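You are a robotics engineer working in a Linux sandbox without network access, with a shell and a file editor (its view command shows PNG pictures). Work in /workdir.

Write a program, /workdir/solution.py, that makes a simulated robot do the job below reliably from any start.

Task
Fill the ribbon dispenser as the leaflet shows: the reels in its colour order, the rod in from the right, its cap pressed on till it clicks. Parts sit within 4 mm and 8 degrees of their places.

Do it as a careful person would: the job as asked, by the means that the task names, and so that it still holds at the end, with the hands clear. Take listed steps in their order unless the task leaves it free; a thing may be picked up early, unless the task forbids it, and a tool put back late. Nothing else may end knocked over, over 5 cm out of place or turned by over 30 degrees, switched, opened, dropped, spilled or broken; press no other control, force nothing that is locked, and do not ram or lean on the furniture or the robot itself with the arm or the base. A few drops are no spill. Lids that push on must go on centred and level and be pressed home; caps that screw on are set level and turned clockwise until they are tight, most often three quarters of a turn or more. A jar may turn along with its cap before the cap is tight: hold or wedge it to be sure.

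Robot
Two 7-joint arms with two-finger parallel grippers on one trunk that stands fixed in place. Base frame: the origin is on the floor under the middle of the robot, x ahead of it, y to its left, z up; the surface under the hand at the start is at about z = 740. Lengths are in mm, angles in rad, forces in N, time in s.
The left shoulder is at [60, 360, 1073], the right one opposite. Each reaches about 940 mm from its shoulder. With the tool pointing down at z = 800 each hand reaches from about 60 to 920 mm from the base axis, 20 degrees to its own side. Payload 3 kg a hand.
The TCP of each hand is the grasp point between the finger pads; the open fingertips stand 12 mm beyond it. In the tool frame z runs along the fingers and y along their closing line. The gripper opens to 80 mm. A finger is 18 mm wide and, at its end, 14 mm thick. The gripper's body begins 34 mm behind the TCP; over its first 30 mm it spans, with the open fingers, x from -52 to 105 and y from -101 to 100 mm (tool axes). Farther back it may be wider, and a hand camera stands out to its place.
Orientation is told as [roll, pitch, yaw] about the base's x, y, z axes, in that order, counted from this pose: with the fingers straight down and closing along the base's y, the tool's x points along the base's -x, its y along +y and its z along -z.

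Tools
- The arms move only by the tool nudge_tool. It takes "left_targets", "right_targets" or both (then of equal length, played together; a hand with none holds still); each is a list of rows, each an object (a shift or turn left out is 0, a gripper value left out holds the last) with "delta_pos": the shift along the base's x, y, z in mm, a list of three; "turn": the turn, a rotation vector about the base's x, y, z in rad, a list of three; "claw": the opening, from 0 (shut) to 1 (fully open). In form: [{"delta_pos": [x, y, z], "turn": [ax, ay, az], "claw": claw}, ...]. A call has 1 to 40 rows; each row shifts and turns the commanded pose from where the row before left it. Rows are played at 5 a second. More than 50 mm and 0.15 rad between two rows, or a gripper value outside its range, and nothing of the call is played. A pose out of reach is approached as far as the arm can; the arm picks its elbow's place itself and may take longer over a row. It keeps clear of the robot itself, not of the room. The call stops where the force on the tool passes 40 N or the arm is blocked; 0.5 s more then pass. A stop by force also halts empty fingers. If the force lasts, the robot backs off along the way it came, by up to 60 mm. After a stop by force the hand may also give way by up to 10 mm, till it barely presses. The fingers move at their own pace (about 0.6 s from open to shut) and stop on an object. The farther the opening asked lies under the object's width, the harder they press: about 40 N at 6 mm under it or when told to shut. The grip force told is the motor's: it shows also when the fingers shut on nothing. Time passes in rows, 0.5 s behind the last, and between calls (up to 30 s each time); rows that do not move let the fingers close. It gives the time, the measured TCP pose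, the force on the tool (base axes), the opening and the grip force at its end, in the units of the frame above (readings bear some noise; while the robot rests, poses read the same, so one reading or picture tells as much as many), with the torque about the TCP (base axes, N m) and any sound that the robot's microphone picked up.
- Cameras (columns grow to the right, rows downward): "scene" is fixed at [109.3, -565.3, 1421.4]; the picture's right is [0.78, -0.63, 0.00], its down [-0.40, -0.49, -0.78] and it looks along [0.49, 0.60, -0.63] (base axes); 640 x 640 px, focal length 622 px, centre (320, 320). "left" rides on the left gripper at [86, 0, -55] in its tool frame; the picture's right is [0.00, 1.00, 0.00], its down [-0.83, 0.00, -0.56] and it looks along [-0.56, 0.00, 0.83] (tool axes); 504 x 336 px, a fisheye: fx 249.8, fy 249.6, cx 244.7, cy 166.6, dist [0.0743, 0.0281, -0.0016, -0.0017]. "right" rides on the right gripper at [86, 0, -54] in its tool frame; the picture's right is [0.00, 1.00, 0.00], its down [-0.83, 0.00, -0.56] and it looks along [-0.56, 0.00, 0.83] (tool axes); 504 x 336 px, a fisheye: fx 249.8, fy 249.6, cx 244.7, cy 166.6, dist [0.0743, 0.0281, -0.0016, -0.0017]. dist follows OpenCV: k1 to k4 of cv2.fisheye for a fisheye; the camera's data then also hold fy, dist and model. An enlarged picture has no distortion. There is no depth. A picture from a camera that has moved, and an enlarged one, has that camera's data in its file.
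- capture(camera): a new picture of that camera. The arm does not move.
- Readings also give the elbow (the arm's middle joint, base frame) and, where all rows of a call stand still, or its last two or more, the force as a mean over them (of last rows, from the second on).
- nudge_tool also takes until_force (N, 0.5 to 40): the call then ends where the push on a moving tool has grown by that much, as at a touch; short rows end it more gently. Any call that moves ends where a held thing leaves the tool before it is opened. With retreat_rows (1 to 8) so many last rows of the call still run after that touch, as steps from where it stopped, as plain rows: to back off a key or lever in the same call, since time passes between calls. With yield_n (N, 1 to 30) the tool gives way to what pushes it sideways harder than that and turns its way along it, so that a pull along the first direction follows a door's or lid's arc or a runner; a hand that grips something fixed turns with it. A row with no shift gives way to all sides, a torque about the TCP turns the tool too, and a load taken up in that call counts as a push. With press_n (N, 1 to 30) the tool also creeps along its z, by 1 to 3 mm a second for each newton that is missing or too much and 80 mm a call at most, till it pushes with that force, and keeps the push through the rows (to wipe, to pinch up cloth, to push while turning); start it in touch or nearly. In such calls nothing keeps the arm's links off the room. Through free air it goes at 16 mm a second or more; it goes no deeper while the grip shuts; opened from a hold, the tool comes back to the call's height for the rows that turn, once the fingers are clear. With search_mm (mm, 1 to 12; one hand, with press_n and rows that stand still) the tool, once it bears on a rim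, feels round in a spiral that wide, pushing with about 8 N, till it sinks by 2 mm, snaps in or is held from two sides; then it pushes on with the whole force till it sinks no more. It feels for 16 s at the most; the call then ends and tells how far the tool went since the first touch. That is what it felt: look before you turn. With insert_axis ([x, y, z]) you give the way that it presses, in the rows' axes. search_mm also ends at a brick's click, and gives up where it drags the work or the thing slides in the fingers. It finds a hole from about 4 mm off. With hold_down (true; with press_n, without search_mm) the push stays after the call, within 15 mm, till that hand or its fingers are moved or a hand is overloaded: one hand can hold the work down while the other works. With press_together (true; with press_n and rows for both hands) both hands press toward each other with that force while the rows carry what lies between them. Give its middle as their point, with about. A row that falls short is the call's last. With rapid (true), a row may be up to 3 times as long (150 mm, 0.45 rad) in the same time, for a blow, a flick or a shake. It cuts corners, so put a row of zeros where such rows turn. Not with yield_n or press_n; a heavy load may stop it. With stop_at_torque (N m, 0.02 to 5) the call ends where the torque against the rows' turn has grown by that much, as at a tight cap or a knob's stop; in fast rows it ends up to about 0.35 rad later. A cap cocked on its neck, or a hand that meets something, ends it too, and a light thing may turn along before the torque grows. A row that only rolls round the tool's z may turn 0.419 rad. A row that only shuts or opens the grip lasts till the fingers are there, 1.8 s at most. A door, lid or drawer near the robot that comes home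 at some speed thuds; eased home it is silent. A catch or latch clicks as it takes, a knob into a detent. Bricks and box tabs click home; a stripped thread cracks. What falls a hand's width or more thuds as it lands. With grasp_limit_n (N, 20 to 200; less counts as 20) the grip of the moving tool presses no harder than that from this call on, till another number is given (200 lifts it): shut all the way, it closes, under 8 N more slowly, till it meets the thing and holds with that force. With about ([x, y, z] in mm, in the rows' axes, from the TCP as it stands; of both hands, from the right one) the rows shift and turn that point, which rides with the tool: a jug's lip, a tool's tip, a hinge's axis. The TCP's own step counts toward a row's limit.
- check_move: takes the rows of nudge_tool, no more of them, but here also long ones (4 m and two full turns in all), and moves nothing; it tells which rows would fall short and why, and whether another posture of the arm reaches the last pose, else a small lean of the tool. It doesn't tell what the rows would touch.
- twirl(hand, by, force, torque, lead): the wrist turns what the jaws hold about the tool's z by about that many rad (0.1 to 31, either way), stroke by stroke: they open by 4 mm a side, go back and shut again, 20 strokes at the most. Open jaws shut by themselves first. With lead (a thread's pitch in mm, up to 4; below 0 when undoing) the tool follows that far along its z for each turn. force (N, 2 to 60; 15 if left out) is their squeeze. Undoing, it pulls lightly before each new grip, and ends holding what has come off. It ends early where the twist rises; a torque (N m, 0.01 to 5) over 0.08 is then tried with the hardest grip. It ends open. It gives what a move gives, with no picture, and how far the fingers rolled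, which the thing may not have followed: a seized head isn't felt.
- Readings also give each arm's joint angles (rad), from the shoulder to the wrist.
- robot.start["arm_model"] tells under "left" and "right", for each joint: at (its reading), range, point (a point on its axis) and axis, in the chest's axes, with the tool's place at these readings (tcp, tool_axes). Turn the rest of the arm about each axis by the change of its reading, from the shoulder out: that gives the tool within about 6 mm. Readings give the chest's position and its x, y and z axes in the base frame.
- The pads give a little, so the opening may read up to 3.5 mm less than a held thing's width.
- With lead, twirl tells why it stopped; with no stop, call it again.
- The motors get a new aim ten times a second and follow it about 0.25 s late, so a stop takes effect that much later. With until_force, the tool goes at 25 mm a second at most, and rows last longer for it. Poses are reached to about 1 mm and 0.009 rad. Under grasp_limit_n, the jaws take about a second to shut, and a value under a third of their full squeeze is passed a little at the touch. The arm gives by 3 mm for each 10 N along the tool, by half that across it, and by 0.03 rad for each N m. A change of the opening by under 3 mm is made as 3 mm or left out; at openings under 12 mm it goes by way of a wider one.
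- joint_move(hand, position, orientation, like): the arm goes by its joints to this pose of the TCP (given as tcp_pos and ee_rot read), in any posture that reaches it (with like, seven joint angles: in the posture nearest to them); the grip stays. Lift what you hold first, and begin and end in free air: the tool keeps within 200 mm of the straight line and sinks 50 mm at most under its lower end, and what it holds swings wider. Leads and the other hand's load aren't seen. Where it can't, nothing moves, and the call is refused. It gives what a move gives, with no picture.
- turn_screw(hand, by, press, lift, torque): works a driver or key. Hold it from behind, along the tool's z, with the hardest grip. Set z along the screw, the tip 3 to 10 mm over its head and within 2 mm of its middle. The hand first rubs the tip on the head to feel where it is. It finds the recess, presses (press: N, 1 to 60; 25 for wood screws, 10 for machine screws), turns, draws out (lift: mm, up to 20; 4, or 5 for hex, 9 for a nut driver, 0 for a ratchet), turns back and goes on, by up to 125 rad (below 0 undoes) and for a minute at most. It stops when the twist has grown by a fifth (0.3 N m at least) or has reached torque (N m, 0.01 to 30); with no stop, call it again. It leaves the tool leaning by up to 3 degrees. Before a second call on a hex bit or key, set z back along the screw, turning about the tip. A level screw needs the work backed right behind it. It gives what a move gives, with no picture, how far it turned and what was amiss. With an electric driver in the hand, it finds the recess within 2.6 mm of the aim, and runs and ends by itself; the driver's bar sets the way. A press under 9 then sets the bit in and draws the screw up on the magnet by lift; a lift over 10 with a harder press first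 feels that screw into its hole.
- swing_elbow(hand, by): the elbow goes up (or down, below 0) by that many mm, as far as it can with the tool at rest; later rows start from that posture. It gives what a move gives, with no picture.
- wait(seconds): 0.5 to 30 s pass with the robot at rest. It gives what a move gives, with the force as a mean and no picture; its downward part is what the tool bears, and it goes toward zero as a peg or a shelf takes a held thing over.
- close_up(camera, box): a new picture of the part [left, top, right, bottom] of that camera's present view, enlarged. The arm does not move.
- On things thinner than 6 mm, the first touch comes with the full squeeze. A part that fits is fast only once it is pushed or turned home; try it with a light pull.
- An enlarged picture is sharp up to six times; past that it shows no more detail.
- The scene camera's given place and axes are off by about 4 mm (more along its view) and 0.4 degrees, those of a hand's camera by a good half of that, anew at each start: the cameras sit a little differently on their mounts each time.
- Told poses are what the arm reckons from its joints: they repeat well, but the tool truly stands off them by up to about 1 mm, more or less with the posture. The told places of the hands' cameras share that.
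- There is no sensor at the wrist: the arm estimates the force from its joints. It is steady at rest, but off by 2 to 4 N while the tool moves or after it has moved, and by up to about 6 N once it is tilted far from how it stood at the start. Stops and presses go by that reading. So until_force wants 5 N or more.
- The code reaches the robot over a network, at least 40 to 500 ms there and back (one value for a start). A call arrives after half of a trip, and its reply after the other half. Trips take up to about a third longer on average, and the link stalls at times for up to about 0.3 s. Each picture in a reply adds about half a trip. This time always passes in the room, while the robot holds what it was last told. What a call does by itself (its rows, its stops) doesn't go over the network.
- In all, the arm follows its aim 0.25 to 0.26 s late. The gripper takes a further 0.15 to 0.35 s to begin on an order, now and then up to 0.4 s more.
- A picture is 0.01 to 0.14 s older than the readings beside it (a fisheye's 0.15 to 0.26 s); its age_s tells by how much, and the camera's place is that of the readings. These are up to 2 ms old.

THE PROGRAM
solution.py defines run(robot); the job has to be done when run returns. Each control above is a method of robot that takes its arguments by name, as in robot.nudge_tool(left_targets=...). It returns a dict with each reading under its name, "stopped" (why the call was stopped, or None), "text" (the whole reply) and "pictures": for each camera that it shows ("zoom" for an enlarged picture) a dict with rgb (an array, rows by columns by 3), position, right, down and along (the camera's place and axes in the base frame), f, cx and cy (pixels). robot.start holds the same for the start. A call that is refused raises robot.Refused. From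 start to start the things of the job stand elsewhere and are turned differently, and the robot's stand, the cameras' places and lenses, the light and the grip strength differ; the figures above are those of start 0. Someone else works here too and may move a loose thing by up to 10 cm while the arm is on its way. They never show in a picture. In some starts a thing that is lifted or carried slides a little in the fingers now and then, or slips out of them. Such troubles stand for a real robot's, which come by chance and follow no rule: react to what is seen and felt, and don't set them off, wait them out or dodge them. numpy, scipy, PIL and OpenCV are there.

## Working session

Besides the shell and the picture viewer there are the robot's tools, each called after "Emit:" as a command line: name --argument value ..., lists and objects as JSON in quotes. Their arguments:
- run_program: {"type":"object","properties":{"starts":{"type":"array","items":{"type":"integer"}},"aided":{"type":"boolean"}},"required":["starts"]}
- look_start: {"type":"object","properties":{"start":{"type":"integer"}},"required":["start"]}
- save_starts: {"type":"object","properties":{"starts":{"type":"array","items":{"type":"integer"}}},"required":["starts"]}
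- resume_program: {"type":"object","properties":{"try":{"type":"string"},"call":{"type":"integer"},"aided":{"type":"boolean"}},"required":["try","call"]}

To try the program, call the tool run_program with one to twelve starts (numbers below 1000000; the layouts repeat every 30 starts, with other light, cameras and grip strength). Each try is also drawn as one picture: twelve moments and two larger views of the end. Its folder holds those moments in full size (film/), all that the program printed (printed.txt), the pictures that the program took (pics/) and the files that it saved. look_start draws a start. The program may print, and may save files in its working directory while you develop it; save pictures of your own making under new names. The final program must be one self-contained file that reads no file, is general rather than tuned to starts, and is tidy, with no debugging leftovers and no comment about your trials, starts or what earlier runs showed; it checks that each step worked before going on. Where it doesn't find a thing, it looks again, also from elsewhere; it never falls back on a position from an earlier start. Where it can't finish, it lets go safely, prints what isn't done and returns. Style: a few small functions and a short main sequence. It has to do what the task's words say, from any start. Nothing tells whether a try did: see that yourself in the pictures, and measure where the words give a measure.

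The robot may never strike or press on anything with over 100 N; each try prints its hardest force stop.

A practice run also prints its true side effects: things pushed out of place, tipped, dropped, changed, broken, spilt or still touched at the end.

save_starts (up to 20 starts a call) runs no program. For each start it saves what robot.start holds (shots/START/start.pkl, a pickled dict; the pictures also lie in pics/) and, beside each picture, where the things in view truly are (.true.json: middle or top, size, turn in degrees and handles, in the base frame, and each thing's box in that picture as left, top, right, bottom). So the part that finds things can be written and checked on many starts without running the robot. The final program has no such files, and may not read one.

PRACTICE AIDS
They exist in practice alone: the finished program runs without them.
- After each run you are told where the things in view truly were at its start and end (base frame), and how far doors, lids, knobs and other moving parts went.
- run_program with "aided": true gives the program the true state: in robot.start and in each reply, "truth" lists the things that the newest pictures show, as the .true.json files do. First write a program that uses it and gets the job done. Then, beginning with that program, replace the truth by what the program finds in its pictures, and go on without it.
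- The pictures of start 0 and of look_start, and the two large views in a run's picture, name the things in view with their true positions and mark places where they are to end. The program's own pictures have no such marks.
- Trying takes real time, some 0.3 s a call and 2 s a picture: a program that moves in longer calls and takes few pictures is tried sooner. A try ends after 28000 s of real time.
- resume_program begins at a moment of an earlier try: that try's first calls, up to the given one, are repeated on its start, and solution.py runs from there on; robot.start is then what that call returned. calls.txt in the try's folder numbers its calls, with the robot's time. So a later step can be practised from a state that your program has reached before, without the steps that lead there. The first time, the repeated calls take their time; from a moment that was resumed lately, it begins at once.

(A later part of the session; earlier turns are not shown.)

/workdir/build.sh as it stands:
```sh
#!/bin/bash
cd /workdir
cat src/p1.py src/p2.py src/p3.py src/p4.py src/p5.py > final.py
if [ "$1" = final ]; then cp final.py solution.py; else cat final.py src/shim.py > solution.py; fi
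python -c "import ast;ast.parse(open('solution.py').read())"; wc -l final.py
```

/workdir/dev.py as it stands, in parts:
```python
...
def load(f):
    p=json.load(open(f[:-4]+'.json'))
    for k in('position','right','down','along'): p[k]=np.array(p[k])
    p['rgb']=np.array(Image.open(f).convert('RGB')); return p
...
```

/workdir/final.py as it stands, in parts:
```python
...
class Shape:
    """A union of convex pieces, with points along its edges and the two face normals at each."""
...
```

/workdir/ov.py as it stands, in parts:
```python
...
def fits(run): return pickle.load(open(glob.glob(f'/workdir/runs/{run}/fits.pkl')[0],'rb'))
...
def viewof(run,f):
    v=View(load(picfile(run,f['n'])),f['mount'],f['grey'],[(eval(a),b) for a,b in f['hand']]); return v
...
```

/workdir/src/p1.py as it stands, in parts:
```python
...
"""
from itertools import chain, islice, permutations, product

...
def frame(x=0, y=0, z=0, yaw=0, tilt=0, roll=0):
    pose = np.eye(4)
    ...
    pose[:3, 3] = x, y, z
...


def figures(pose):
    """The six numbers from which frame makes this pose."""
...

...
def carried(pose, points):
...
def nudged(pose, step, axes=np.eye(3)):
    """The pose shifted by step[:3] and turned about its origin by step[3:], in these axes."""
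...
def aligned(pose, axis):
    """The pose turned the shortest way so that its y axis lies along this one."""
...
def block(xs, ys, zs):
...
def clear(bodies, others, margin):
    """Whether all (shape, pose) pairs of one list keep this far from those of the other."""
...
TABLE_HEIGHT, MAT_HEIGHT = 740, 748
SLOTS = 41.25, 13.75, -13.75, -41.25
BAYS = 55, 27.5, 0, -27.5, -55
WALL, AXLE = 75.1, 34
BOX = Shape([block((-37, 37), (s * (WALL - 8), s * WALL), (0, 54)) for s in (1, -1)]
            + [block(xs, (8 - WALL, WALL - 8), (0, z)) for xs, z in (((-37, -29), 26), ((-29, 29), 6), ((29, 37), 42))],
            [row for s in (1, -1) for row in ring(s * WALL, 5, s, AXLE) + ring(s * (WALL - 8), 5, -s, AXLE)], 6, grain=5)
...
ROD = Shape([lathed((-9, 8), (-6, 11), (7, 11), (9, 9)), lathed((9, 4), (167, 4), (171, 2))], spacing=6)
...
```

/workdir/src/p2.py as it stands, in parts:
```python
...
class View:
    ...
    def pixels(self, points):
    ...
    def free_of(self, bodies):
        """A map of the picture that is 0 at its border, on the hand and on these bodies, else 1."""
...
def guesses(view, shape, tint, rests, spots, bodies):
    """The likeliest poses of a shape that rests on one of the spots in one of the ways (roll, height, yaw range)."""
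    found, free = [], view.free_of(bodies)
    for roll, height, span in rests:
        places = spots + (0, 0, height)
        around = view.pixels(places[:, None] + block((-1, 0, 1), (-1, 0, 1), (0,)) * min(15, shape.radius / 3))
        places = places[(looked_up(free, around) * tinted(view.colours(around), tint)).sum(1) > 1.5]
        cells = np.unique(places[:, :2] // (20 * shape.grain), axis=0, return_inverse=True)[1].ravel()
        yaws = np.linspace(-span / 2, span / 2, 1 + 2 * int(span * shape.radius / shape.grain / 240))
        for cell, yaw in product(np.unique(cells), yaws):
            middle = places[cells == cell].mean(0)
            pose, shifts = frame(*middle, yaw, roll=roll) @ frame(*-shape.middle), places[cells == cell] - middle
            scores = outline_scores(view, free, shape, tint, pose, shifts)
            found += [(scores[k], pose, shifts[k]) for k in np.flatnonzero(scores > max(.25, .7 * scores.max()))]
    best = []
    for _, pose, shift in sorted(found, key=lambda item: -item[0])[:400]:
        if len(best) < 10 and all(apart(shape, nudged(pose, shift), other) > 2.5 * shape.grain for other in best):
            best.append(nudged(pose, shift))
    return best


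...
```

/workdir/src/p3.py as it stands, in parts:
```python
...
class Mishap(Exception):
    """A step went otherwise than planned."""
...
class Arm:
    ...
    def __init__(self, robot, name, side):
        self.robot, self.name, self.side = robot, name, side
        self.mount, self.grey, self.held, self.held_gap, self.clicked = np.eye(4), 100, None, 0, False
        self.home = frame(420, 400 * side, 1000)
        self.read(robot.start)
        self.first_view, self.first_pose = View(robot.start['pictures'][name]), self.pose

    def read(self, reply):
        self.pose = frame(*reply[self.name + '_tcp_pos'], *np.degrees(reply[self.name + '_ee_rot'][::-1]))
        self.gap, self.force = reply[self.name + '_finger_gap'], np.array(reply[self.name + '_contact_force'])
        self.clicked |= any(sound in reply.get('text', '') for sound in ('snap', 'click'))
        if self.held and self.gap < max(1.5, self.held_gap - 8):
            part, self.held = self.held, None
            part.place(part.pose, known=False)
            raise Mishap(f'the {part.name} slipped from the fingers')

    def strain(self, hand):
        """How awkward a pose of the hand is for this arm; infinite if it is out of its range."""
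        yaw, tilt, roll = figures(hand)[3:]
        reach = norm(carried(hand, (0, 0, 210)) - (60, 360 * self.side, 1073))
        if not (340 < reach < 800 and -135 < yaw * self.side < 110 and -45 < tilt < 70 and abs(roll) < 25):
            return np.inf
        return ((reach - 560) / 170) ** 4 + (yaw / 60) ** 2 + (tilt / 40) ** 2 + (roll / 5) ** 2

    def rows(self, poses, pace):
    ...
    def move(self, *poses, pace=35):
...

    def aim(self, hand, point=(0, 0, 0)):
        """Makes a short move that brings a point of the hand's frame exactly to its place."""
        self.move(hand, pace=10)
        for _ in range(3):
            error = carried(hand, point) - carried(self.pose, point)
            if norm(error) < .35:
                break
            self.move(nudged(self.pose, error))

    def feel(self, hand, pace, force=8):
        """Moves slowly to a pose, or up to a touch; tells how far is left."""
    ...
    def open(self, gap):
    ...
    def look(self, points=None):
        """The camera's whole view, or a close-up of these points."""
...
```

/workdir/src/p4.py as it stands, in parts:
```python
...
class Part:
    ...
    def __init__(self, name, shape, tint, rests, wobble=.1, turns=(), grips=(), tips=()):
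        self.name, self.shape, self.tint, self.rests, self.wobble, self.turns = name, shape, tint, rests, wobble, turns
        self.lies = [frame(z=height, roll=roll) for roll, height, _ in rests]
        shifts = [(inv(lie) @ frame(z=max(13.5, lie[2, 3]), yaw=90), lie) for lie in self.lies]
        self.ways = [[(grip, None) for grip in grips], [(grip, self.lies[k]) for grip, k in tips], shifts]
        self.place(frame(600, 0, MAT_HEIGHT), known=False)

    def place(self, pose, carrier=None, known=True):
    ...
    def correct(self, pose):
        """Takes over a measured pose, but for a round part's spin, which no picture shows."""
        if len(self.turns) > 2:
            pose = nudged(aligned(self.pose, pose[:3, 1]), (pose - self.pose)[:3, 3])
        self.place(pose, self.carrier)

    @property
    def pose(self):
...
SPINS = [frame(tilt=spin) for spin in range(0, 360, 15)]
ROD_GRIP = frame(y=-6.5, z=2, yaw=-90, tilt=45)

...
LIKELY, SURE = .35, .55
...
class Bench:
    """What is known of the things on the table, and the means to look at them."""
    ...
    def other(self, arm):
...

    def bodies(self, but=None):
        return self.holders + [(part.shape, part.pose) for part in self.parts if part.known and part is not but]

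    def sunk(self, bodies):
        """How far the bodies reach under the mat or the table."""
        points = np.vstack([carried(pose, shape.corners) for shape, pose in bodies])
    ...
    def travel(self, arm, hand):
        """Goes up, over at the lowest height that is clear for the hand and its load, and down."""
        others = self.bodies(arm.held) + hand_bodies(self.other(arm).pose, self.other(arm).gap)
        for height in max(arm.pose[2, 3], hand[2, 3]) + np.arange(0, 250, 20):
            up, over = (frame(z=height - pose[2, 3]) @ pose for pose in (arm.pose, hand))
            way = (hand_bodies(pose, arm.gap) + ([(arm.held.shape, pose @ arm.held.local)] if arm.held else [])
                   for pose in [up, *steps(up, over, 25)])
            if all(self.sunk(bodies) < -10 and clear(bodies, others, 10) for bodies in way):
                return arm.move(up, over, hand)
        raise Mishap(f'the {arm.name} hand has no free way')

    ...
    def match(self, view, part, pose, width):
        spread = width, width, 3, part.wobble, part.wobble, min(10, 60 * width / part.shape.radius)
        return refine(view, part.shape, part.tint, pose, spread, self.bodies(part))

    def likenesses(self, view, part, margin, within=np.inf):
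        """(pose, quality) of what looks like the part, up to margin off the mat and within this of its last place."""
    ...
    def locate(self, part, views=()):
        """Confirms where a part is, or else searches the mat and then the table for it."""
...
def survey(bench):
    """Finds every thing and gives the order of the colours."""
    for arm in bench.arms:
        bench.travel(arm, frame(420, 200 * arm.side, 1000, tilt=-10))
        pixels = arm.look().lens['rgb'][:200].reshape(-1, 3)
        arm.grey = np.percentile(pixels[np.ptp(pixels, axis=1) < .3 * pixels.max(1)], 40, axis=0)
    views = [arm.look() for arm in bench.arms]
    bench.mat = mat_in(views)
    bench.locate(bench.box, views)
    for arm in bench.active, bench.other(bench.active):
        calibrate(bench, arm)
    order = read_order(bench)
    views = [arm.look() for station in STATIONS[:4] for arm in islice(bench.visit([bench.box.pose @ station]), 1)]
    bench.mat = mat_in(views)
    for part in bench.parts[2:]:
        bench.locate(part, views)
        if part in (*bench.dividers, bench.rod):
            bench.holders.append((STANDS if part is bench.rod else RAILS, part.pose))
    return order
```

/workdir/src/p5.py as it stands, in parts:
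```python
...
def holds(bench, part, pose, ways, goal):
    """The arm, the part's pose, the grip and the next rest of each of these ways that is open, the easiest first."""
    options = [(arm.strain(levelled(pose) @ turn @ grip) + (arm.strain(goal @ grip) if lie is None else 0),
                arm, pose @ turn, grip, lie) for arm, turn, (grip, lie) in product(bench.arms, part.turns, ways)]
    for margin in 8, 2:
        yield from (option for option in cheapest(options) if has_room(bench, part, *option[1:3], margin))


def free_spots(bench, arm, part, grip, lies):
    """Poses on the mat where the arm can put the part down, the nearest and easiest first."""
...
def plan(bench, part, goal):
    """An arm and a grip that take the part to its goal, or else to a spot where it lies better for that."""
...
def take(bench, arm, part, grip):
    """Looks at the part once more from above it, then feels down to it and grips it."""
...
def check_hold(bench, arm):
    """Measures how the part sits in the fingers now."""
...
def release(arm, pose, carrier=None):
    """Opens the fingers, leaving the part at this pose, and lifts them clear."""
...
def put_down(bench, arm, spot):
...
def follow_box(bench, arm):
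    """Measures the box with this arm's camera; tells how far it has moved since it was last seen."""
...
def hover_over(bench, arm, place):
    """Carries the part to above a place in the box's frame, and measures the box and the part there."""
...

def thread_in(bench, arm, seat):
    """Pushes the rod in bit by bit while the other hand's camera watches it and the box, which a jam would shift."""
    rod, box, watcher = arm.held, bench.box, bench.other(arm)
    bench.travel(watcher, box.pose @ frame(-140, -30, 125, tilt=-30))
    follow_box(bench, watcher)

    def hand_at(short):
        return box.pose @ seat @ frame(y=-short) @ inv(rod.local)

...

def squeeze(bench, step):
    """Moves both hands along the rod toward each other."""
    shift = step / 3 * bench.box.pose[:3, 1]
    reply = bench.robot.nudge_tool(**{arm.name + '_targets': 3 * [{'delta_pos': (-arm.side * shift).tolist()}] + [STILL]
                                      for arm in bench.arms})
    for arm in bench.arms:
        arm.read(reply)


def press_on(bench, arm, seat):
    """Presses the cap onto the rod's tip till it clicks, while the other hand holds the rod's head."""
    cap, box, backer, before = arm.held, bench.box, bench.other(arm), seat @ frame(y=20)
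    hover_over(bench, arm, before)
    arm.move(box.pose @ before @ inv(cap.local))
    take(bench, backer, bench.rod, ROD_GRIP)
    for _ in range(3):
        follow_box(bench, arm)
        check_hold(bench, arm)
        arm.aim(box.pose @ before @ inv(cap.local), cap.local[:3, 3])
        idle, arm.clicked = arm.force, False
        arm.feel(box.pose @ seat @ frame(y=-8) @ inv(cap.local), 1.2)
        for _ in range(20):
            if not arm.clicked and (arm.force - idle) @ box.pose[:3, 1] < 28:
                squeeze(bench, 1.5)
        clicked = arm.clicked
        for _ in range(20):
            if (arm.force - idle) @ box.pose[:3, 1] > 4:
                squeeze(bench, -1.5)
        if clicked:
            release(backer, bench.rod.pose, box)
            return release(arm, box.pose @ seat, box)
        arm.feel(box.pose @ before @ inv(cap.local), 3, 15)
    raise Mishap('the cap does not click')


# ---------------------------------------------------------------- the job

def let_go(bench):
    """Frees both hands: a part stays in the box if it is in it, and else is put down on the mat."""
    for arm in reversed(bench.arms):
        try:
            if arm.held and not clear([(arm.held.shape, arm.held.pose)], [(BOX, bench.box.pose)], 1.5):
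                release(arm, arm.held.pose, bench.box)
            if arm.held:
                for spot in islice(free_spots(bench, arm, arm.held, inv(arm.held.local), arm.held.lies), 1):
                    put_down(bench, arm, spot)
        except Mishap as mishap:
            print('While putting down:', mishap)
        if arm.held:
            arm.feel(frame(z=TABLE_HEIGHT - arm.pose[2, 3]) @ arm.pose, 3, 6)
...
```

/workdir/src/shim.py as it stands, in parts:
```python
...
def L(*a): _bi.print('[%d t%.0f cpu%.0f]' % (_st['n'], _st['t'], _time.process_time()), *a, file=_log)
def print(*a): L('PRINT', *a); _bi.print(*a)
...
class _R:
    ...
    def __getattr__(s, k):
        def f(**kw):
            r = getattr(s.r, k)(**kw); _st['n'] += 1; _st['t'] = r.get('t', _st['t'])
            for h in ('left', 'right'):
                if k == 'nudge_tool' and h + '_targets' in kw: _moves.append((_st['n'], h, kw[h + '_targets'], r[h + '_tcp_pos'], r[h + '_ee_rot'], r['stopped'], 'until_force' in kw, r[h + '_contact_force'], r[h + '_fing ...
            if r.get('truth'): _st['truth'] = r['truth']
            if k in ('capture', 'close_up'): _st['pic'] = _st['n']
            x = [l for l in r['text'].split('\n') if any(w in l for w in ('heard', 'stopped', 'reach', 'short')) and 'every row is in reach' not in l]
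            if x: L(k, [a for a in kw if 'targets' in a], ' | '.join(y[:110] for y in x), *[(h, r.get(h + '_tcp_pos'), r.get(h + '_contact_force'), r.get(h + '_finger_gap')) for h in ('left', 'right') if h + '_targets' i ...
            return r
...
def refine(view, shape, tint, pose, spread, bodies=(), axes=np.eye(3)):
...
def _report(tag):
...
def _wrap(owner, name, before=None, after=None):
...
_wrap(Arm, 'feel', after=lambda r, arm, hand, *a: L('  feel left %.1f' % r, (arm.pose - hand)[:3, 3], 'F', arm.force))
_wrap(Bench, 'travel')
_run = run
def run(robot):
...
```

```bash
cd /workdir && python - <<'E'
import re
def sub(path, old, new, count=1):
    s=open(path).read()
    assert s.count(old)>=1, (path, old)
    open(path,'w').write(s.replace(old,new,count))

# p2: precheck also on the shape's rim
sub('src/p2.py', """    found, free = [], view.free_of(bodies)
    for roll, height, span in rests:
        places = spots + (0, 0, height)
        around = view.pixels(places[:, None] + block((-1, 0, 1), (-1, 0, 1), (0,)) * min(15, shape.radius / 3))
""", """    found, free, square = [], view.free_of(bodies), block((-1, 0, 1), (-1, 0, 1), (0,))
    for roll, height, span in rests:
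        places, rim = spots + (0, 0, height), .47 * np.ptp(shape.corners, axis=0) * (span <= 60 and not roll)
        around = view.pixels(places[:, None] + np.vstack([square * min(15, shape.radius / 3), square * rim]))
""")

# p3
sub('src/p3.py', "        self.home = frame(420, 400 * side, 1000)\n", "        self.home = frame(430, 400 * side, 1000)\n")
sub('src/p3.py', """        self.clicked |= any(""", """        self.twist = reply[self.name + '_joint angles'][2]
        self.clicked |= any(""")
sub('src/p3.py', """        \"\"\"How awkward a pose of the hand is for this arm; infinite if it is out of its range.\"\"\"
        yaw, tilt, roll = figures(hand)[3:]
        reach = norm(carried(hand, (0, 0, 210)) - (60, 360 * self.side, 1073))
        if not (340 < reach < 800 and -135 < yaw * self.side < 110 and -45 < tilt < 70 and abs(roll) < 25):
            return np.inf
        return ((reach - 560) / 170) ** 4 + (yaw / 60) ** 2 + (tilt / 40) ** 2 + (roll / 5) ** 2
""", """        \"\"\"How awkward a pose of the hand is for this arm; infinite if it is out of its range or off its side.\"\"\"
        (yaw, tilt, roll), wrist = figures(hand)[3:], carried(hand, (0, 0, 210))
        reach = norm(wrist - (60, 360 * self.side, 1073))
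        inward = self.side * (self.home[1, 3] - np.array([hand[1, 3], wrist[1]]))
        if not (340 < reach < 800 and -135 < yaw * self.side < 110 and -45 < tilt < 70 and abs(roll) < 25
                and -110 < inward.min() and inward.max() < 530):
            return np.inf
        return ((reach - 560) / 170) ** 4 + (yaw / 60) ** 2 + (tilt / 40) ** 2 + (roll / 5) ** 2
""")
sub('src/p3.py', """    def aim(self, hand, point=(0, 0, 0)):""", """    def raise_elbow(self):
        \"\"\"Brings the elbow back up if it has wandered out to the side.\"\"\"
        if abs(self.twist) > .3:
            self.read(self.robot.swing_elbow(hand=self.name, by=200))

    def aim(self, hand, point=(0, 0, 0)):""")
sub('src/p3.py', """            if norm(error) < .35:
                break
            self.move(nudged(self.pose, error))""", """            if norm(error) < .5:
                break
            self.move(nudged(self.pose, .7 * error))""")

# p4
sub('src/p4.py', """            pose = nudged(aligned(self.pose, pose[:3, 1]), (pose - self.pose)[:3, 3])
""", """            pose = nudged(aligned(self.pose, pose[:3, 1]), (pose - self.pose)[:3, 3])
        elif not self.turns:
            pose = frame(*figures(pose)[:4])
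""")
sub('src/p4.py', "ROD_GRIP = frame(y=-6.5,", "ROD_GRIP = frame(y=-8,")
sub('src/p4.py', """    def bodies(self, but=None):
        return self.holders + [(part.shape, part.pose) for part in self.parts if part.known and part is not but]
""", """    def bodies(self, but=None):
        \"\"\"All known things as (shape, pose), but for one and what it carries.\"\"\"
        return self.holders + [(part.shape, part.pose) for part in self.parts
                               if part.known and (but is None or but not in (part, part.carrier))]
""")
sub('src/p4.py', """        others = self.bodies(arm.held) + hand""", """        arm.raise_elbow()
        others = self.bodies(arm.held) + hand""")
sub('src/p4.py', """        return refine(view, part.shape, part.tint, pose, spread, self.bodies(part))""",
"""        load = [(inner.shape, pose @ inner.local) for inner in self.parts if inner.carrier is part]
        return refine(view, part.shape, part.tint, pose, spread, self.bodies(part) + load)""")
sub('src/p4.py', """    for arm in bench.arms:
        bench.travel(arm, frame(420, 200""", """    for arm in sorted(bench.arms, key=lambda arm: arm.side * arm.pose[1, 3]):
        bench.travel(arm, frame(420, 200""")
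sub('src/p4.py', """    bench.locate(bench.box, views)
    for arm in bench.active""", """    bench.locate(bench.box, views)
    for arm in bench.arms:
        arm.home[1, 3] = bench.box.pose[1, 3] + 400 * arm.side
    for arm in bench.active""")

# p5
sub('src/p5.py', "    for margin in 8, 2:", "    for margin in 8, 1.5:")
s=open('src/p5.py').read()
a=s.index('def thread_in'); b=s.index('def squeeze')
s=s[:a]+'''def back_out(bench, arm):
    """Draws a held rod or cap outward along the axle till it is clear of the box."""
    for _ in range(10):
        if arm.held in (bench.rod, bench.cap) and not clear([(arm.held.shape, arm.held.pose)], [(BOX, bench.box.pose)], 14):
            arm.feel(nudged(arm.pose, 20 * arm.side * bench.box.pose[:3, 1]), 4, 20)


def watch_rod(bench, watcher):
    """Measures the held rod's slope from the side."""
    rod = bench.rod
    view = watcher.look(carried(rod.pose, ROD.corners))
    pose, quality = refine(view, ROD, 'wood', rod.pose, (.2, .5, .7, 2, .1, .1), bench.bodies(rod), bench.box.pose[:3, :3])
    if quality > SURE:
        rod.correct(pose)


def thread_in(bench, arm, seat):
    """Pushes the rod in bit by bit while the other hand's camera watches it and the box, which a jam would shift."""
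    rod, box, watcher = arm.held, bench.box, bench.other(arm)

    def hand_at(short):
        return box.pose @ seat @ frame(y=-short) @ inv(rod.local)

    back_out(bench, arm)
    hover_over(bench, arm, seat @ frame(y=-30))
    bench.travel(arm, hand_at(185))
    bench.travel(watcher, box.pose @ frame(-140, -30, 125, tilt=-30))
    check_hold(bench, arm)
    goal = box.pose @ seat
    if follow_box(bench, watcher) > 5:
        raise Mishap('the dispenser has moved')
    rod.place(nudged(rod.pose, (box.pose @ seat - goal)[:3, 3]), arm)  # What the two arms' frames differ by.
    jams, jammed = 0, False
    while jams < 4:
        short = -(inv(box.pose @ seat) @ rod.pose)[1, 3] + 10 * jammed
        if short < 1.5:
            return release(arm, box.pose @ seat, box)
        if short > 60:
            watch_rod(bench, watcher)
        arm.aim(hand_at(short), carried(rod.local, (0, min(171, short), 0)))
        stuck = arm.feel(hand_at(max(-1, 168 if short > 175 else short - (14 if short > 160 else 22))), 3, 10) > 3
        jammed = follow_box(bench, watcher) > 4 or stuck
        jams += jammed
        if jammed:
            check_hold(bench, arm)
    raise Mishap('the rod does not go in')


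'''+s[b:]
a=s.index('def press_on')
s=s[:a]+'''def press_on(bench, arm, seat):
    """Presses the cap onto the rod's tip till it clicks, while the other hand holds the rod's head."""
    cap, box, backer, before = arm.held, bench.box, bench.other(arm), seat @ frame(y=20)
    hover_over(bench, arm, before)
    arm.move(box.pose @ before @ inv(cap.local))
    take(bench, backer, bench.rod, ROD_GRIP)
    try:
        for _ in range(3):
            follow_box(bench, arm)
            check_hold(bench, arm)
            arm.aim(box.pose @ before @ inv(cap.local), cap.local[:3, 3])
            idle, arm.clicked = arm.force, False
            arm.feel(box.pose @ seat @ frame(y=-8) @ inv(cap.local), 1.2)
            for _ in range(20):
                if not arm.clicked and (arm.force - idle) @ box.pose[:3, 1] < 28:
                    squeeze(bench, 1.5)
            for _ in range(20):
                if (arm.force - idle) @ box.pose[:3, 1] > 4:
                    squeeze(bench, -1.5)
            if arm.clicked:
                return release(arm, box.pose @ seat, box)
            arm.feel(box.pose @ before @ inv(cap.local), 3, 15)
    finally:
        if backer.held:
            release(backer, bench.rod.pose, box)
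    raise Mishap('the cap does not click')


# ---------------------------------------------------------------- the job

def let_go(bench, arm):
    """Puts a held part down on a free spot of the mat, or failing that right under the hand."""
    part = arm.held
    try:
        back_out(bench, arm)
        for spot in islice(free_spots(bench, arm, part, inv(part.local), part.lies), 1):
            put_down(bench, arm, spot)
    except Mishap as mishap:
        print('While putting down:', mishap)
    if arm.held:
        arm.feel(frame(z=TABLE_HEIGHT - arm.pose[2, 3]) @ arm.pose, 3, 6)
        release(arm, part.pose)


def persist(bench, tries, step):
    """Repeats a step, with emptied hands, till it goes through without a mishap."""
    for left in reversed(range(tries)):
        try:
            return step()
        except (Mishap, bench.robot.Refused) as mishap:
            print('Mishap:', mishap)
            for arm in bench.arms:
                if arm.held:
                    persist(bench, 1, lambda: let_go(bench, arm))
            if not left:
                raise Mishap(mishap)


def seated(bench, part, seat):
    """Looks for a part that has been handled; tells whether it is in its seat."""
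    if part.carrier:
        bench.locate(bench.box)
    bench.locate(part)
    error = inv(bench.box.pose @ seat) @ part.pose
    return norm(error[:3, 3] / (5, 3.5, 3.5)) < 1 and abs(error[1, 1]) > .98


def fit(bench, part, seat, put_in):
    """Brings a part to its seat in the box, first tipping it over or shifting it if it lies badly for that."""
    for _ in range(5):
        if part.handled and seated(bench, part, seat):
            return part.place(part.pose, bench.box)
        part.handled = True
        arm, grip, spot = plan(bench, part, bench.box.pose @ seat)
        take(bench, arm, part, grip)
        if spot is None:
            put_in(bench, arm, seat)
        else:
            put_down(bench, arm, spot)
    raise Mishap(f'the {part.name} does not come to its place')


def run(robot):
    bench, left = Bench(robot), ['everything']
    try:
        order = persist(bench, 3, lambda: survey(bench))
        jobs = [(divider, frame(y=y, z=29.5), lower_in) for divider, y in zip(bench.dividers, SLOTS)]
        jobs += [(bench.reels[colour], frame(y=y, z=AXLE), lower_in) for colour, y in zip(order, BAYS)]
        jobs += [(bench.rod, frame(y=-WALL - 9, z=AXLE), thread_in), (bench.cap, frame(y=WALL + 9, z=AXLE), press_on)]
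        left = [job[0].name for job in jobs]
        for job in jobs:
            persist(bench, 6, lambda: fit(bench, *job))
            left.pop(0)
        print('The dispenser is filled:', ', '.join(order))
    except Mishap:
        print('Not done:', ', '.join(left))
    for arm in bench.arms:
        with suppress(Mishap, robot.Refused):
            bench.travel(arm, arm.home)
'''
open('src/p5.py','w').write(s)
sub('src/p1.py', "from itertools", "from contextlib import suppress\nfrom itertools")
sub('src/p4.py', "        self.place(frame(600, 0, MAT_HEIGHT), known=False)\n", "        self.handled = False\n        self.place(frame(600, 0, MAT_HEIGHT), known=False)\n")
sub('src/shim.py', "r[h + '_finger_gap']))\n            if r.get('truth')", "r[h + '_finger_gap'], r[h + '_elbow'], r[h + '_joint angles']))\n            if k == 'swing_elbow': L('swing', kw['hand'], r[kw['hand'] + '_elbow'], r[kw['hand'] + '_joint angles'][2])\n            if r.get('truth')")
sub('src/shim.py', "_wrap(Bench, 'travel')", "_wrap(Bench, 'travel')\n_wrap(G, 'watch_rod', after=lambda r, *a: _report('rod'))")
E
./build.sh; cat t10.py | head -40
```

```text
1094 final.py
from ov import *
run=sys.argv[1]; NM={'BOX':'ribbon dispenser','LEAFLET':'ribbon dispenser leaflet','ROD':'wooden rod','CAP':'end cap','DIVIDER':'divider','REEL':'ribbon reel'}
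for f in fits(run):
    if f['shape'] in sys.argv[2:] and f['tag'][:4] in('watc','hold'):
        v=viewof(run,f); sh=eval(f['shape']); p,q=refine(v,sh,f['tint'],f['p0'],f['spread'],bod(f),f['axes'])
        c=lambda p:carried(p,sh.middle); T=np.array([t['centre'] for t in f['truth'] if t['name']==NM[f['shape']]]); t=T[norm(T-c(p),axis=1).argmin()]
        print(f['n'],f['tag'],f['shape'],'old %.2f'%f['q'],c(f['p'])-t,'new %.2f'%q,c(p)-t,figures(p)[3:])
```

```bash
cd /workdir && python - <<'E'
def sub(path, old, new, count=1):
    s=open(path).read()
    assert s.count(old)>=1, (path, old)
    open(path,'w').write(s.replace(old,new,count))
sub('src/p5.py', """                if arm.held:
                    persist(bench, 1, lambda: let_go(bench, arm))
""", """                with suppress(Mishap, bench.robot.Refused):
                    if arm.held:
                        let_go(bench, arm)
""")
s=open('src/p5.py').read()
a=s.index("    jams, jammed = 0, False"); b=s.index("def squeeze")
s=s[:a]+'''    short, jams = 185, 0
    while short > -1:
        if short > 60:
            watch_rod(bench, watcher)
        arm.aim(hand_at(short), carried(rod.local, (0, min(171, short), 0)))
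        short = max(-1, short - (15 if short > 160 else 22))
        stuck = arm.feel(hand_at(short), 3, 10) > 3
        if follow_box(bench, watcher) > 4 or stuck:
            jams += 1
            if jams > 3:
                raise Mishap('the rod does not go in')
            check_hold(bench, arm)
            short = 10 - (inv(box.pose @ seat) @ rod.pose)[1, 3]
    release(arm, box.pose @ seat, box)


'''+s[b:]
open('src/p5.py','w').write(s)
E
./build.sh; cat ov.py; cat > t11.py <<'E'
from ov import *
import time
class R: start=pickle.load(open('shots/9/start.pkl','rb'))
b=Bench(R); b.mat=Shape([block((420,720),(-425,275),(0,2000))],spacing=2000)
b.box.place(frame(614,-75,748))
for d,y in zip(b.dividers,SLOTS): d.place(b.box.pose@frame(y=y,z=29.5),b.box)
for d,y in zip(b.reels.values(),BAYS): d.place(b.box.pose@frame(y=y,z=34),b.box)
for f in fits('013_start9'):
    if f['n'] in (451,452,458,461,462,478,481):
        v=viewof('013_start9',f); t=time.time()
        r=b.likenesses(v,b.box,50,150); m=b.match(v,b.box,b.box.pose,3)
        print(f['n'],[(figures(p).round(1),round(q,2)) for p,q in r[:3]+[m]],round(time.time()-t,1))
E
python t11.py
```

```text
1095 final.py
"""ov.py RUN n n n ... : overlays of logged fits"""
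import sys,pickle,glob,json
from dev import save,load
exec(open('/workdir/final.py').read())
np.set_printoptions(precision=2,suppress=True,linewidth=200)
def fits(run): return pickle.load(open(glob.glob(f'/workdir/runs/{run}/fits.pkl')[0],'rb'))
def picfile(run,n):
    d=glob.glob(f'/workdir/runs/{run}')[0]
    calls=[int(l.split()[0]) for l in open(d+'/calls.txt') if l.split()[-1] in('capture','close_up')]
    files=sorted((f for f in glob.glob(d+'/pics/*.png') if '/000_' not in f),key=lambda f:int(f.split('/')[-1].split('_')[0]))
    return files[calls.index(n)]
def viewof(run,f):
    v=View(load(picfile(run,f['n'])),f['mount'],f['grey'],[(eval(a),b) for a,b in f['hand']]); return v
def bod(f): return [(eval(a),b) for a,b in f['bodies']]
def draw(view,shape,pose,bodies=(),k=1,tint='white'):
    im=cv2.resize(view.lens['rgb'],None,fx=k,fy=k,interpolation=cv2.INTER_CUBIC)
    e=Edges(view,shape,tint,pose,bodies)
    for u,o in zip((e.pixels+.5)*k-.5,e.outline): cv2.circle(im,tuple((u*16).astype(int)),16,(0,255,0) if o else (255,0,255),-1,cv2.LINE_AA,4)
    return im
if __name__=='__main__':
    run=sys.argv[1]; F=fits(run); ims=[]
    for n in map(int,sys.argv[2:]):
        ff=[f for f in F if f['n']==n]
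        if not ff: ims.append(load(picfile(run,n))['rgb']); continue
        f=ff[-1]; im=draw(viewof(run,f),eval(f['shape']),f['p'],bod(f))
        cv2.putText(im,'%d %s %.2f'%(n,f['shape'],f['q']),(4,16),0,.55,(255,0,0),2); ims.append(im)
    save(ims,'/workdir/v/m.png',3)
451 [(array([613.2, -65.7, 748.9,   0.3,  -0.1,   0. ]), np.float64(0.81)), (array([613.2, -65.6, 748.9,   0.3,  -0.1,   0. ]), np.float64(0.81)), (array([613.3, -65.6, 748.9,   0.3,  -0.1,   0. ]), np.float64(0.81)), (array([614.1, -73.8, 748.4,   0.3,  -0. ,  -0. ]), np.float64(0.54))] 0.8
452 [(array([612.7, -65.9, 748.9,   0.1,  -0. ,   0. ]), np.float64(0.63)), (array([615.3, -63.6, 747.3,   9.6,  -0. ,   0. ]), np.float64(0.47)), (array([658.2, -51. , 751.5,   0.2,   0. ,   0. ]), np.float64(0.43)), (array([612.9, -73.9, 748.7,   0.2,  -0. ,   0. ]), np.float64(0.36))] 0.9
458 [(array([610.5, -64.6, 747.3,   0.4,   0. ,  -0. ]), np.float64(0.91)), (array([610.6, -64.6, 747.4,   0.4,   0. ,  -0. ]), np.float64(0.9)), (array([610.6, -64.6, 747.4,   0.4,   0. ,  -0. ]), np.float64(0.89)), (array([610.5, -72.5, 747.5,   0.5,   0. ,   0. ]), np.float64(0.5))] 0.7
461 [(array([610.2, -64.2, 747.1,   0.5,  -0. ,  -0. ]), np.float64(0.89)), (array([610.2, -64.1, 747.1,   0.5,  -0. ,   0. ]), np.float64(0.88)), (array([610.2, -64.1, 747.1,   0.5,  -0. ,   0. ]), np.float64(0.84)), (array([610.2, -72. , 747.1,   0.5,  -0.1,  -0. ]), np.float64(0.46))] 0.7
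462 [(array([610.1, -64.3, 747.1,   0.5,  -0. ,  -0. ]), np.float64(0.87)), (array([610.1, -64.3, 747. ,   0.5,  -0. ,   0. ]), np.float64(0.86)), (array([610.1, -64.3, 747. ,   0.5,  -0. ,  -0. ]), np.float64(0.84)), (array([610.2, -72.2, 747. ,   0.5,  -0. ,  -0. ]), np.float64(0.48))] 0.9
478 [(array([611.4, -65.1, 746.9,   0.5,  -0. ,   0. ]), np.float64(0.88)), (array([611.6, -65.3, 746.6,   0.5,  -0. ,   0. ]), np.float64(0.87)), (array([611.5, -65.2, 746.8,   0.5,  -0. ,   0. ]), np.float64(0.87)), (array([611.6, -65.3, 746.6,   0.5,  -0. ,  -0. ]), np.float64(0.83))] 0.7
481 [(array([611.3, -63.6, 747.6,   0.5,  -0. ,   0. ]), np.float64(0.83)), (array([611.4, -63.6, 747.4,   0.6,  -0. ,   0. ]), np.float64(0.81)), (array([611.4, -63.6, 747.3,   0.5,  -0. ,   0. ]), np.float64(0.8)), (array([611.4, -71.8, 747.5,   0.5,  -0. ,  -0. ]), np.float64(0.44))] 0.7
```

Emit:
run_program --starts '[0,1,4,5,9,10,12,21]' --aided true

```text
start 0: the program ran to its end; ended at 912 s after 544 calls; force stops 0; side effects: none; picture: runs/015_start0/film.png
truly, at the start (base frame, mm): divider middle [535.0, 255.0, 771.0], turned -90.0 degrees; divider middle [535.0, 213.0, 771.0], turned -90.0 degrees; divider middle [535.0, 171.0, 771.0], turned -90.0 degrees; divider middle [535.0, 129.0, 771.0], turned -90.0 degrees; ribbon reel middle [741.0, -283.0, 758.0], turned 152.0 degrees; ribbon reel middle [745.0, 142.0, 758.0], turned 136.0 degrees; ribbon reel middle [635.0, 235.0, 758.0], turned -90.0 degrees; ribbon reel middle [713.0, -182.0, 758.0], turned -3.0 degrees; ribbon reel middle [742.0, 267.0, 758.0], turned -56.0 degrees; wooden rod middle [535.0, -223.0, 764.0], turned -85.0 degrees; end cap middle [615.0, -134.0, 757.0], turned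 65.0 degrees; ribbon dispenser middle [660.0, -25.0, 775.0], turned -90.0 degrees; ribbon dispenser board middle [620.0, -25.0, 752.0], turned -90.0 degrees; ribbon dispenser leaflet middle [935.0, 20.0, 873.0], turned -89.0 degrees
truly, at the end (base frame, mm): divider middle [662.0, -11.0, 777.0], turned -89.0 degrees; divider middle [663.0, -38.0, 777.0], turned -90.0 degrees; divider middle [662.0, 17.0, 777.0], turned -89.0 degrees; divider middle [663.0, -65.0, 777.0], turned -89.0 degrees; ribbon reel middle [660.0, 30.0, 782.0], turned 0.0 degrees; ribbon reel middle [663.0, 3.0, 782.0], turned -179.0 degrees; ribbon reel middle [663.0, -24.0, 782.0], turned 1.0 degrees; ribbon reel middle [661.0, -51.0, 782.0], turned -179.0 degrees; ribbon reel middle [662.0, -79.0, 782.0], turned 0.0 degrees; wooden rod middle [662.0, -27.0, 781.0], turned -179.0 degrees; end cap middle [661.0, 61.0, 781.0], turned -179.0 degrees
The dispenser is filled: red, yellow, green, blue, pink

start 1: the program ran to its end; ended at 1124 s after 580 calls; force stops 0; side effects: none; picture: runs/015_start1/film.png
truly, at the start (base frame, mm): divider middle [485.0, 355.0, 771.0], turned -90.0 degrees; divider middle [485.0, 313.0, 771.0], turned -90.0 degrees; divider middle [485.0, 271.0, 771.0], turned -90.0 degrees; divider middle [485.0, 229.0, 771.0], turned -90.0 degrees; ribbon reel middle [646.0, -183.0, 758.0], turned 111.0 degrees; ribbon reel middle [681.0, 266.0, 758.0], turned -109.0 degrees; ribbon reel middle [549.0, 420.0, 758.0], turned 140.0 degrees; ribbon reel middle [642.0, -84.0, 758.0], turned 57.0 degrees; ribbon reel middle [682.0, 358.0, 758.0], turned -151.0 degrees; wooden rod middle [485.0, -123.0, 764.0], turned -87.0 degrees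; end cap middle [466.0, 96.0, 757.0], turned -112.0 degrees; ribbon dispenser middle [610.0, 75.0, 775.0], turned -90.0 degrees; ribbon dispenser board middle [570.0, 75.0, 752.0], turned -90.0 degrees; ribbon dispenser leaflet middle [890.0, 29.0, 873.0], turned -95.0 degrees
truly, at the end (base frame, mm): divider middle [615.0, 118.0, 777.0], turned -91.0 degrees; divider middle [615.0, 63.0, 777.0], turned -91.0 degrees; divider middle [614.0, 91.0, 777.0], turned -91.0 degrees; divider middle [615.0, 35.0, 777.0], turned -91.0 degrees; ribbon reel middle [615.0, 131.0, 782.0], turned -1.0 degrees; ribbon reel middle [616.0, 104.0, 782.0], turned 179.0 degrees; ribbon reel middle [616.0, 77.0, 782.0], turned -1.0 degrees; ribbon reel middle [614.0, 50.0, 782.0], turned -1.0 degrees; ribbon reel middle [612.0, 22.0, 782.0], turned -1.0 degrees; wooden rod middle [615.0, 74.0, 781.0], turned -1.0 degrees; end cap middle [616.0, 161.0, 781.0], turned -1.0 degrees
Mishap: the yellow reel slipped from the fingers
Mishap: the fingers missed the blue reel
Mishap: the cap has moved
The dispenser is filled: red, yellow, green, blue, pink

start 4: the program ran to its end; ended at 982 s after 595 calls; force stops 0; side effects: none; picture: runs/015_start4/film.png
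truly, at the start (base frame, mm): divider middle [435.0, 305.0, 771.0], turned -90.0 degrees; divider middle [435.0, 263.0, 771.0], turned -90.0 degrees; divider middle [435.0, 221.0, 771.0], turned -90.0 degrees; divider middle [435.0, 179.0, 771.0], turned -90.0 degrees; ribbon reel middle [635.0, -245.0, 758.0], turned -90.0 degrees; ribbon reel middle [625.0, 195.0, 758.0], turned -90.0 degrees; ribbon reel middle [535.0, 285.0, 758.0], turned -90.0 degrees; ribbon reel middle [605.0, -102.0, 758.0], turned 38.0 degrees; ribbon reel middle [625.0, 295.0, 758.0], turned -90.0 degrees; wooden rod middle [435.0, -173.0, 764.0], turned -86.0 degrees; end cap middle [389.0, -23.0, 757.0], turned -177.0 degrees; ribbon dispenser middle [560.0, 25.0, 775.0], turned -90.0 degrees; ribbon dispenser board middle [520.0, 25.0, 752.0], turned -90.0 degrees; ribbon dispenser leaflet middle [810.0, -39.0, 873.0], turned -85.0 degrees
truly, at the end (base frame, mm): divider middle [564.0, 69.0, 777.0], turned -90.0 degrees; divider middle [564.0, 14.0, 777.0], turned -90.0 degrees; divider middle [563.0, 41.0, 777.0], turned -90.0 degrees; divider middle [564.0, -14.0, 777.0], turned -90.0 degrees; ribbon reel middle [561.0, 83.0, 782.0], turned -180.0 degrees; ribbon reel middle [565.0, 55.0, 782.0], turned -180.0 degrees; ribbon reel middle [565.0, 27.0, 782.0], turned 0.0 degrees; ribbon reel middle [563.0, 1.0, 782.0], turned 180.0 degrees; ribbon reel middle [562.0, -28.0, 782.0], turned -1.0 degrees; wooden rod middle [564.0, 24.0, 781.0], turned 0.0 degrees; end cap middle [564.0, 112.0, 781.0], turned 179.0 degrees
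Mishap: the rod has moved
The dispenser is filled: red, yellow, green, blue, pink

start 5: the program crashed; ended at 86 s after 53 calls; force stops 0; side effects: none; picture: runs/015_start5/film.png
truly, at the start (base frame, mm): divider middle [385.0, 355.0, 771.0], turned -90.0 degrees; divider middle [385.0, 313.0, 771.0], turned -90.0 degrees; divider middle [385.0, 271.0, 771.0], turned -90.0 degrees; divider middle [385.0, 229.0, 771.0], turned -90.0 degrees; ribbon reel middle [585.0, -195.0, 758.0], turned -90.0 degrees; ribbon reel middle [612.0, 143.0, 758.0], turned -179.0 degrees; ribbon reel middle [478.0, 224.0, 758.0], turned -121.0 degrees; ribbon reel middle [611.0, -119.0, 758.0], turned -95.0 degrees; ribbon reel middle [575.0, 345.0, 758.0], turned -90.0 degrees; wooden rod middle [385.0, -123.0, 764.0], turned -85.0 degrees; end cap middle [377.0, 7.0, 757.0], turned 145.0 degrees; ribbon dispenser middle [510.0, 75.0, 775.0], turned -90.0 degrees; ribbon dispenser board middle [470.0, 75.0, 752.0], turned -90.0 degrees; ribbon dispenser leaflet middle [785.0, 32.0, 873.0], turned -89.0 degrees
truly, at the end (base frame, mm): divider middle [385.0, 355.0, 771.0], turned -90.0 degrees; divider middle [385.0, 313.0, 771.0], turned -90.0 degrees; divider middle [385.0, 271.0, 771.0], turned -90.0 degrees; divider middle [385.0, 229.0, 771.0], turned -90.0 degrees; ribbon reel middle [585.0, -195.0, 758.0], turned -90.0 degrees; ribbon reel middle [612.0, 143.0, 758.0], turned -179.0 degrees; ribbon reel middle [478.0, 224.0, 758.0], turned -121.0 degrees; ribbon reel middle [611.0, -119.0, 758.0], turned -95.0 degrees; ribbon reel middle [575.0, 345.0, 758.0], turned -90.0 degrees; wooden rod middle [385.0, -123.0, 764.0], turned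 -85.0 degrees; end cap middle [377.0, 7.0, 757.0], turned 145.0 degrees; ribbon dispenser middle [510.0, 75.0, 775.0], turned -90.0 degrees; ribbon dispenser board middle [470.0, 75.0, 752.0], turned -90.0 degrees; ribbon dispenser leaflet middle [785.0, 32.0, 873.0], turned -89.0 degrees
Traceback (most recent call last):
  File "solution.py", line 1169, in run
    try: _run(_R(robot))
         ~~~~^^^^^^^^^^^
  File "solution.py", line 1082, in run
    order = persist(bench, 3, lambda: survey(bench))
  File "solution.py", line 1044, in persist
    return step()
  File "solution.py", line 1082, in <lambda>
    order = persist(bench, 3, lambda: survey(bench))
                                      ~~~~~~^^^^^^^
  File "solution.py", line 788, in survey
    order = read_order(bench)
  File "solution.py", line 1143, in g
    try: r = f(*a, **k)
             ~^^^^^^^^^
  File "solution.py", line 758, in read_order
    fits = bench.likenesses(arm.look(), leaflet, 400)
  File "solution.py", line 1143, in g
    try: r = f(*a, **k)
             ~^^^^^^^^^
  File "solution.py", line 684, in likenesses
    poses = guesses(view, part.shape, part.tint, part.rests, spots, self.bodies(part))
  File "solution.py", line 391, in guesses
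    scores = outline_scores(view, free, shape, tint, pose, shifts)
  File "solution.py", line 376, in outline_scores
    return edges.all_round(np.where(looked_up(free, pixels), tinted(inner, tint) * contrast, .2))
                                                             ~~~~~~^^^^^^^^^^^^^
  File "solution.py", line 204, in tinted
    h, s, v = cv2.cvtColor(np.float32(colours).reshape(-1, 1, 3), cv2.COLOR_RGB2HSV).reshape(-1, 3).T
              ~~~~~~~~~~~~^^^^^^^^^^^^^^^^^^^^^^^^^^^^^^^^^^^^^^^^^^^^^^^^^^^^^^^^^^
cv2.error: OpenCV(4.12.0) /io/opencv/modules/imgproc/src/color.cpp:199: error: (-215:Assertion failed) !_src.empty() in function 'cvtColor'

start 9: the program ran to its end; ended at 909 s after 512 calls; force stops 0; side effects: none; picture: runs/015_start9/film.png
truly, at the start (base frame, mm): divider middle [485.0, 205.0, 771.0], turned -90.0 degrees; divider middle [485.0, 163.0, 771.0], turned -90.0 degrees; divider middle [485.0, 121.0, 771.0], turned -90.0 degrees; divider middle [485.0, 79.0, 771.0], turned -90.0 degrees; ribbon reel middle [830.0, -340.0, 750.0], turned -66.0 degrees; ribbon reel middle [703.0, 68.0, 758.0], turned 85.0 degrees; ribbon reel middle [570.0, 252.0, 758.0], turned -122.0 degrees; ribbon reel middle [659.0, -199.0, 758.0], turned 68.0 degrees; ribbon reel middle [732.0, 253.0, 756.0], turned 29.0 degrees; wooden rod middle [485.0, -273.0, 764.0], turned -87.0 degrees; end cap middle [501.0, -17.0, 757.0], turned -80.0 degrees; ribbon dispenser middle [610.0, -75.0, 775.0], turned -90.0 degrees; ribbon dispenser board middle [570.0, -75.0, 752.0], turned -90.0 degrees; ribbon dispenser leaflet middle [891.0, -50.0, 873.0], turned -101.0 degrees
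truly, at the end (base frame, mm): divider middle [612.0, -33.0, 777.0], turned -89.0 degrees; divider middle [614.0, -88.0, 777.0], turned -89.0 degrees; divider middle [613.0, -61.0, 777.0], turned -89.0 degrees; divider middle [614.0, -116.0, 777.0], turned -89.0 degrees; ribbon reel middle [613.0, -19.0, 782.0], turned -179.0 degrees; ribbon reel middle [614.0, -48.0, 782.0], turned -179.0 degrees; ribbon reel middle [613.0, -74.0, 782.0], turned 0.0 degrees; ribbon reel middle [614.0, -102.0, 782.0], turned -179.0 degrees; ribbon reel middle [613.0, -130.0, 782.0], turned -180.0 degrees; wooden rod middle [613.0, -78.0, 781.0], turned 65.0 degrees; end cap middle [612.0, 10.0, 781.0], turned 1.0 degrees
The dispenser is filled: red, yellow, green, blue, pink

start 10: the program ran to its end; ended at 1016 s after 563 calls; force stops 0; side effects: none; picture: runs/015_start10/film.png
truly, at the start (base frame, mm): divider middle [435.0, 355.0, 771.0], turned -90.0 degrees; divider middle [435.0, 313.0, 771.0], turned -90.0 degrees; divider middle [435.0, 271.0, 771.0], turned -90.0 degrees; divider middle [435.0, 229.0, 771.0], turned -90.0 degrees; ribbon reel middle [595.0, -182.0, 758.0], turned 47.0 degrees; ribbon reel middle [619.0, 224.0, 758.0], turned -69.0 degrees; ribbon reel middle [486.0, 405.0, 758.0], turned 88.0 degrees; ribbon reel middle [647.0, 13.0, 758.0], turned -172.0 degrees; ribbon reel middle [607.0, 422.0, 758.0], turned 92.0 degrees; wooden rod middle [435.0, -123.0, 764.0], turned -87.0 degrees; end cap middle [374.0, 168.0, 757.0], turned 60.0 degrees; ribbon dispenser middle [560.0, 75.0, 775.0], turned -90.0 degrees; ribbon dispenser board middle [520.0, 75.0, 752.0], turned -90.0 degrees
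truly, at the end (base frame, mm): divider middle [564.0, 118.0, 777.0], turned -91.0 degrees; divider middle [564.0, 90.0, 777.0], turned -91.0 degrees; divider middle [563.0, 63.0, 777.0], turned -91.0 degrees; divider middle [563.0, 35.0, 777.0], turned -91.0 degrees; ribbon reel middle [563.0, 132.0, 782.0], turned -1.0 degrees; ribbon reel middle [565.0, 105.0, 782.0], turned -2.0 degrees; ribbon reel middle [564.0, 77.0, 782.0], turned -1.0 degrees; ribbon reel middle [563.0, 49.0, 782.0], turned 178.0 degrees; ribbon reel middle [560.0, 21.0, 782.0], turned 178.0 degrees; wooden rod middle [563.0, 73.0, 781.0], turned 66.0 degrees; end cap middle [565.0, 161.0, 781.0], turned -1.0 degrees
Mishap: stopped in row 19 (right hand): the arm was blocked (forearm on something outside); the commanded pose is now the measured one
The dispenser is filled: red, yellow, green, blue, pink

start 12: the program ran to its end; ended at 977 s after 575 calls; force stops 0; side effects: none; picture: runs/015_start12/film.png
truly, at the start (base frame, mm): divider middle [485.0, 255.0, 771.0], turned -90.0 degrees; divider middle [485.0, 213.0, 771.0], turned -90.0 degrees; divider middle [485.0, 171.0, 771.0], turned -90.0 degrees; divider middle [485.0, 129.0, 771.0], turned -90.0 degrees; ribbon reel middle [685.0, -295.0, 758.0], turned -90.0 degrees; ribbon reel middle [669.0, 105.0, 758.0], turned 125.0 degrees; ribbon reel middle [649.0, 336.0, 756.0], turned -133.0 degrees; ribbon reel middle [685.0, -195.0, 758.0], turned -90.0 degrees; ribbon reel middle [675.0, 245.0, 758.0], turned -90.0 degrees; wooden rod middle [485.0, -223.0, 764.0], turned -85.0 degrees; end cap middle [409.0, 81.0, 753.0], turned -137.0 degrees; ribbon dispenser middle [610.0, -25.0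, 775.0], turned -90.0 degrees; ribbon dispenser board middle [570.0, -25.0, 752.0], turned -90.0 degrees; ribbon dispenser leaflet middle [886.0, 21.0, 873.0], turned -87.0 degrees
truly, at the end (base frame, mm): divider middle [608.0, -8.0, 777.0], turned -90.0 degrees; divider middle [607.0, -35.0, 777.0], turned -91.0 degrees; divider middle [608.0, 20.0, 777.0], turned -90.0 degrees; divider middle [608.0, -63.0, 777.0], turned -91.0 degrees; ribbon reel middle [607.0, 33.0, 782.0], turned 179.0 degrees; ribbon reel middle [608.0, 6.0, 782.0], turned -2.0 degrees; ribbon reel middle [606.0, -21.0, 782.0], turned 0.0 degrees; ribbon reel middle [609.0, -48.0, 782.0], turned 179.0 degrees; ribbon reel middle [607.0, -76.0, 782.0], turned -1.0 degrees; wooden rod middle [608.0, -25.0, 781.0], turned -1.0 degrees; end cap middle [409.0, 81.0, 753.0], turned -137.0 degrees
Mishap: the green reel does not sit in the fingers as it should
While putting down: the green reel does not sit in the fingers as it should
Mishap: the blue reel slipped from the fingers
Mishap: there is no way to take the cap
Mishap: there is no way to take the cap
Mishap: there is no way to take the cap
Mishap: there is no way to take the cap
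Mishap: there is no way to take the cap
Mishap: there is no way to take the cap
Not done: cap

start 21: the program ran to its end; ended at 1032 s after 549 calls; force stops 0; side effects: none; picture: runs/015_start21/film.png
truly, at the start (base frame, mm): divider middle [485.0, 205.0, 771.0], turned -90.0 degrees; divider middle [485.0, 163.0, 771.0], turned -90.0 degrees; divider middle [485.0, 121.0, 771.0], turned -90.0 degrees; divider middle [485.0, 79.0, 771.0], turned -90.0 degrees; ribbon reel middle [741.0, -342.0, 755.0], turned 160.0 degrees; ribbon reel middle [688.0, 69.0, 758.0], turned 78.0 degrees; ribbon reel middle [596.0, 284.0, 756.0], turned -92.0 degrees; ribbon reel middle [639.0, -262.0, 758.0], turned -117.0 degrees; ribbon reel middle [675.0, 195.0, 758.0], turned -90.0 degrees; wooden rod middle [485.0, -273.0, 764.0], turned -86.0 degrees; end cap middle [448.0, -36.0, 757.0], turned -90.0 degrees; ribbon dispenser middle [610.0, -75.0, 775.0], turned -90.0 degrees; ribbon dispenser board middle [570.0, -75.0, 752.0], turned -90.0 degrees; ribbon dispenser leaflet middle [866.0, -61.0, 873.0], turned -94.0 degrees
truly, at the end (base frame, mm): divider middle [617.0, -31.0, 777.0], turned -88.0 degrees; divider middle [618.0, -86.0, 777.0], turned -88.0 degrees; divider middle [618.0, -58.0, 777.0], turned -88.0 degrees; divider middle [619.0, -114.0, 777.0], turned -88.0 degrees; ribbon reel middle [616.0, -17.0, 782.0], turned 2.0 degrees; ribbon reel middle [616.0, -45.0, 782.0], turned -177.0 degrees; ribbon reel middle [617.0, -72.0, 782.0], turned 2.0 degrees; ribbon reel middle [618.0, -100.0, 782.0], turned -179.0 degrees; ribbon reel middle [618.0, -127.0, 782.0], turned 1.0 degrees; wooden rod middle [618.0, -75.0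, 781.0], turned 81.0 degrees; end cap middle [615.0, 12.0, 781.0], turned 2.0 degrees
Mishap: the green reel does not sit in the fingers as it should
While putting down: the green reel does not sit in the fingers as it should
Mishap: there is no way to take the cap
Mishap: there is no way to take the cap
The dispenser is filled: red, yellow, green, blue, pink
```

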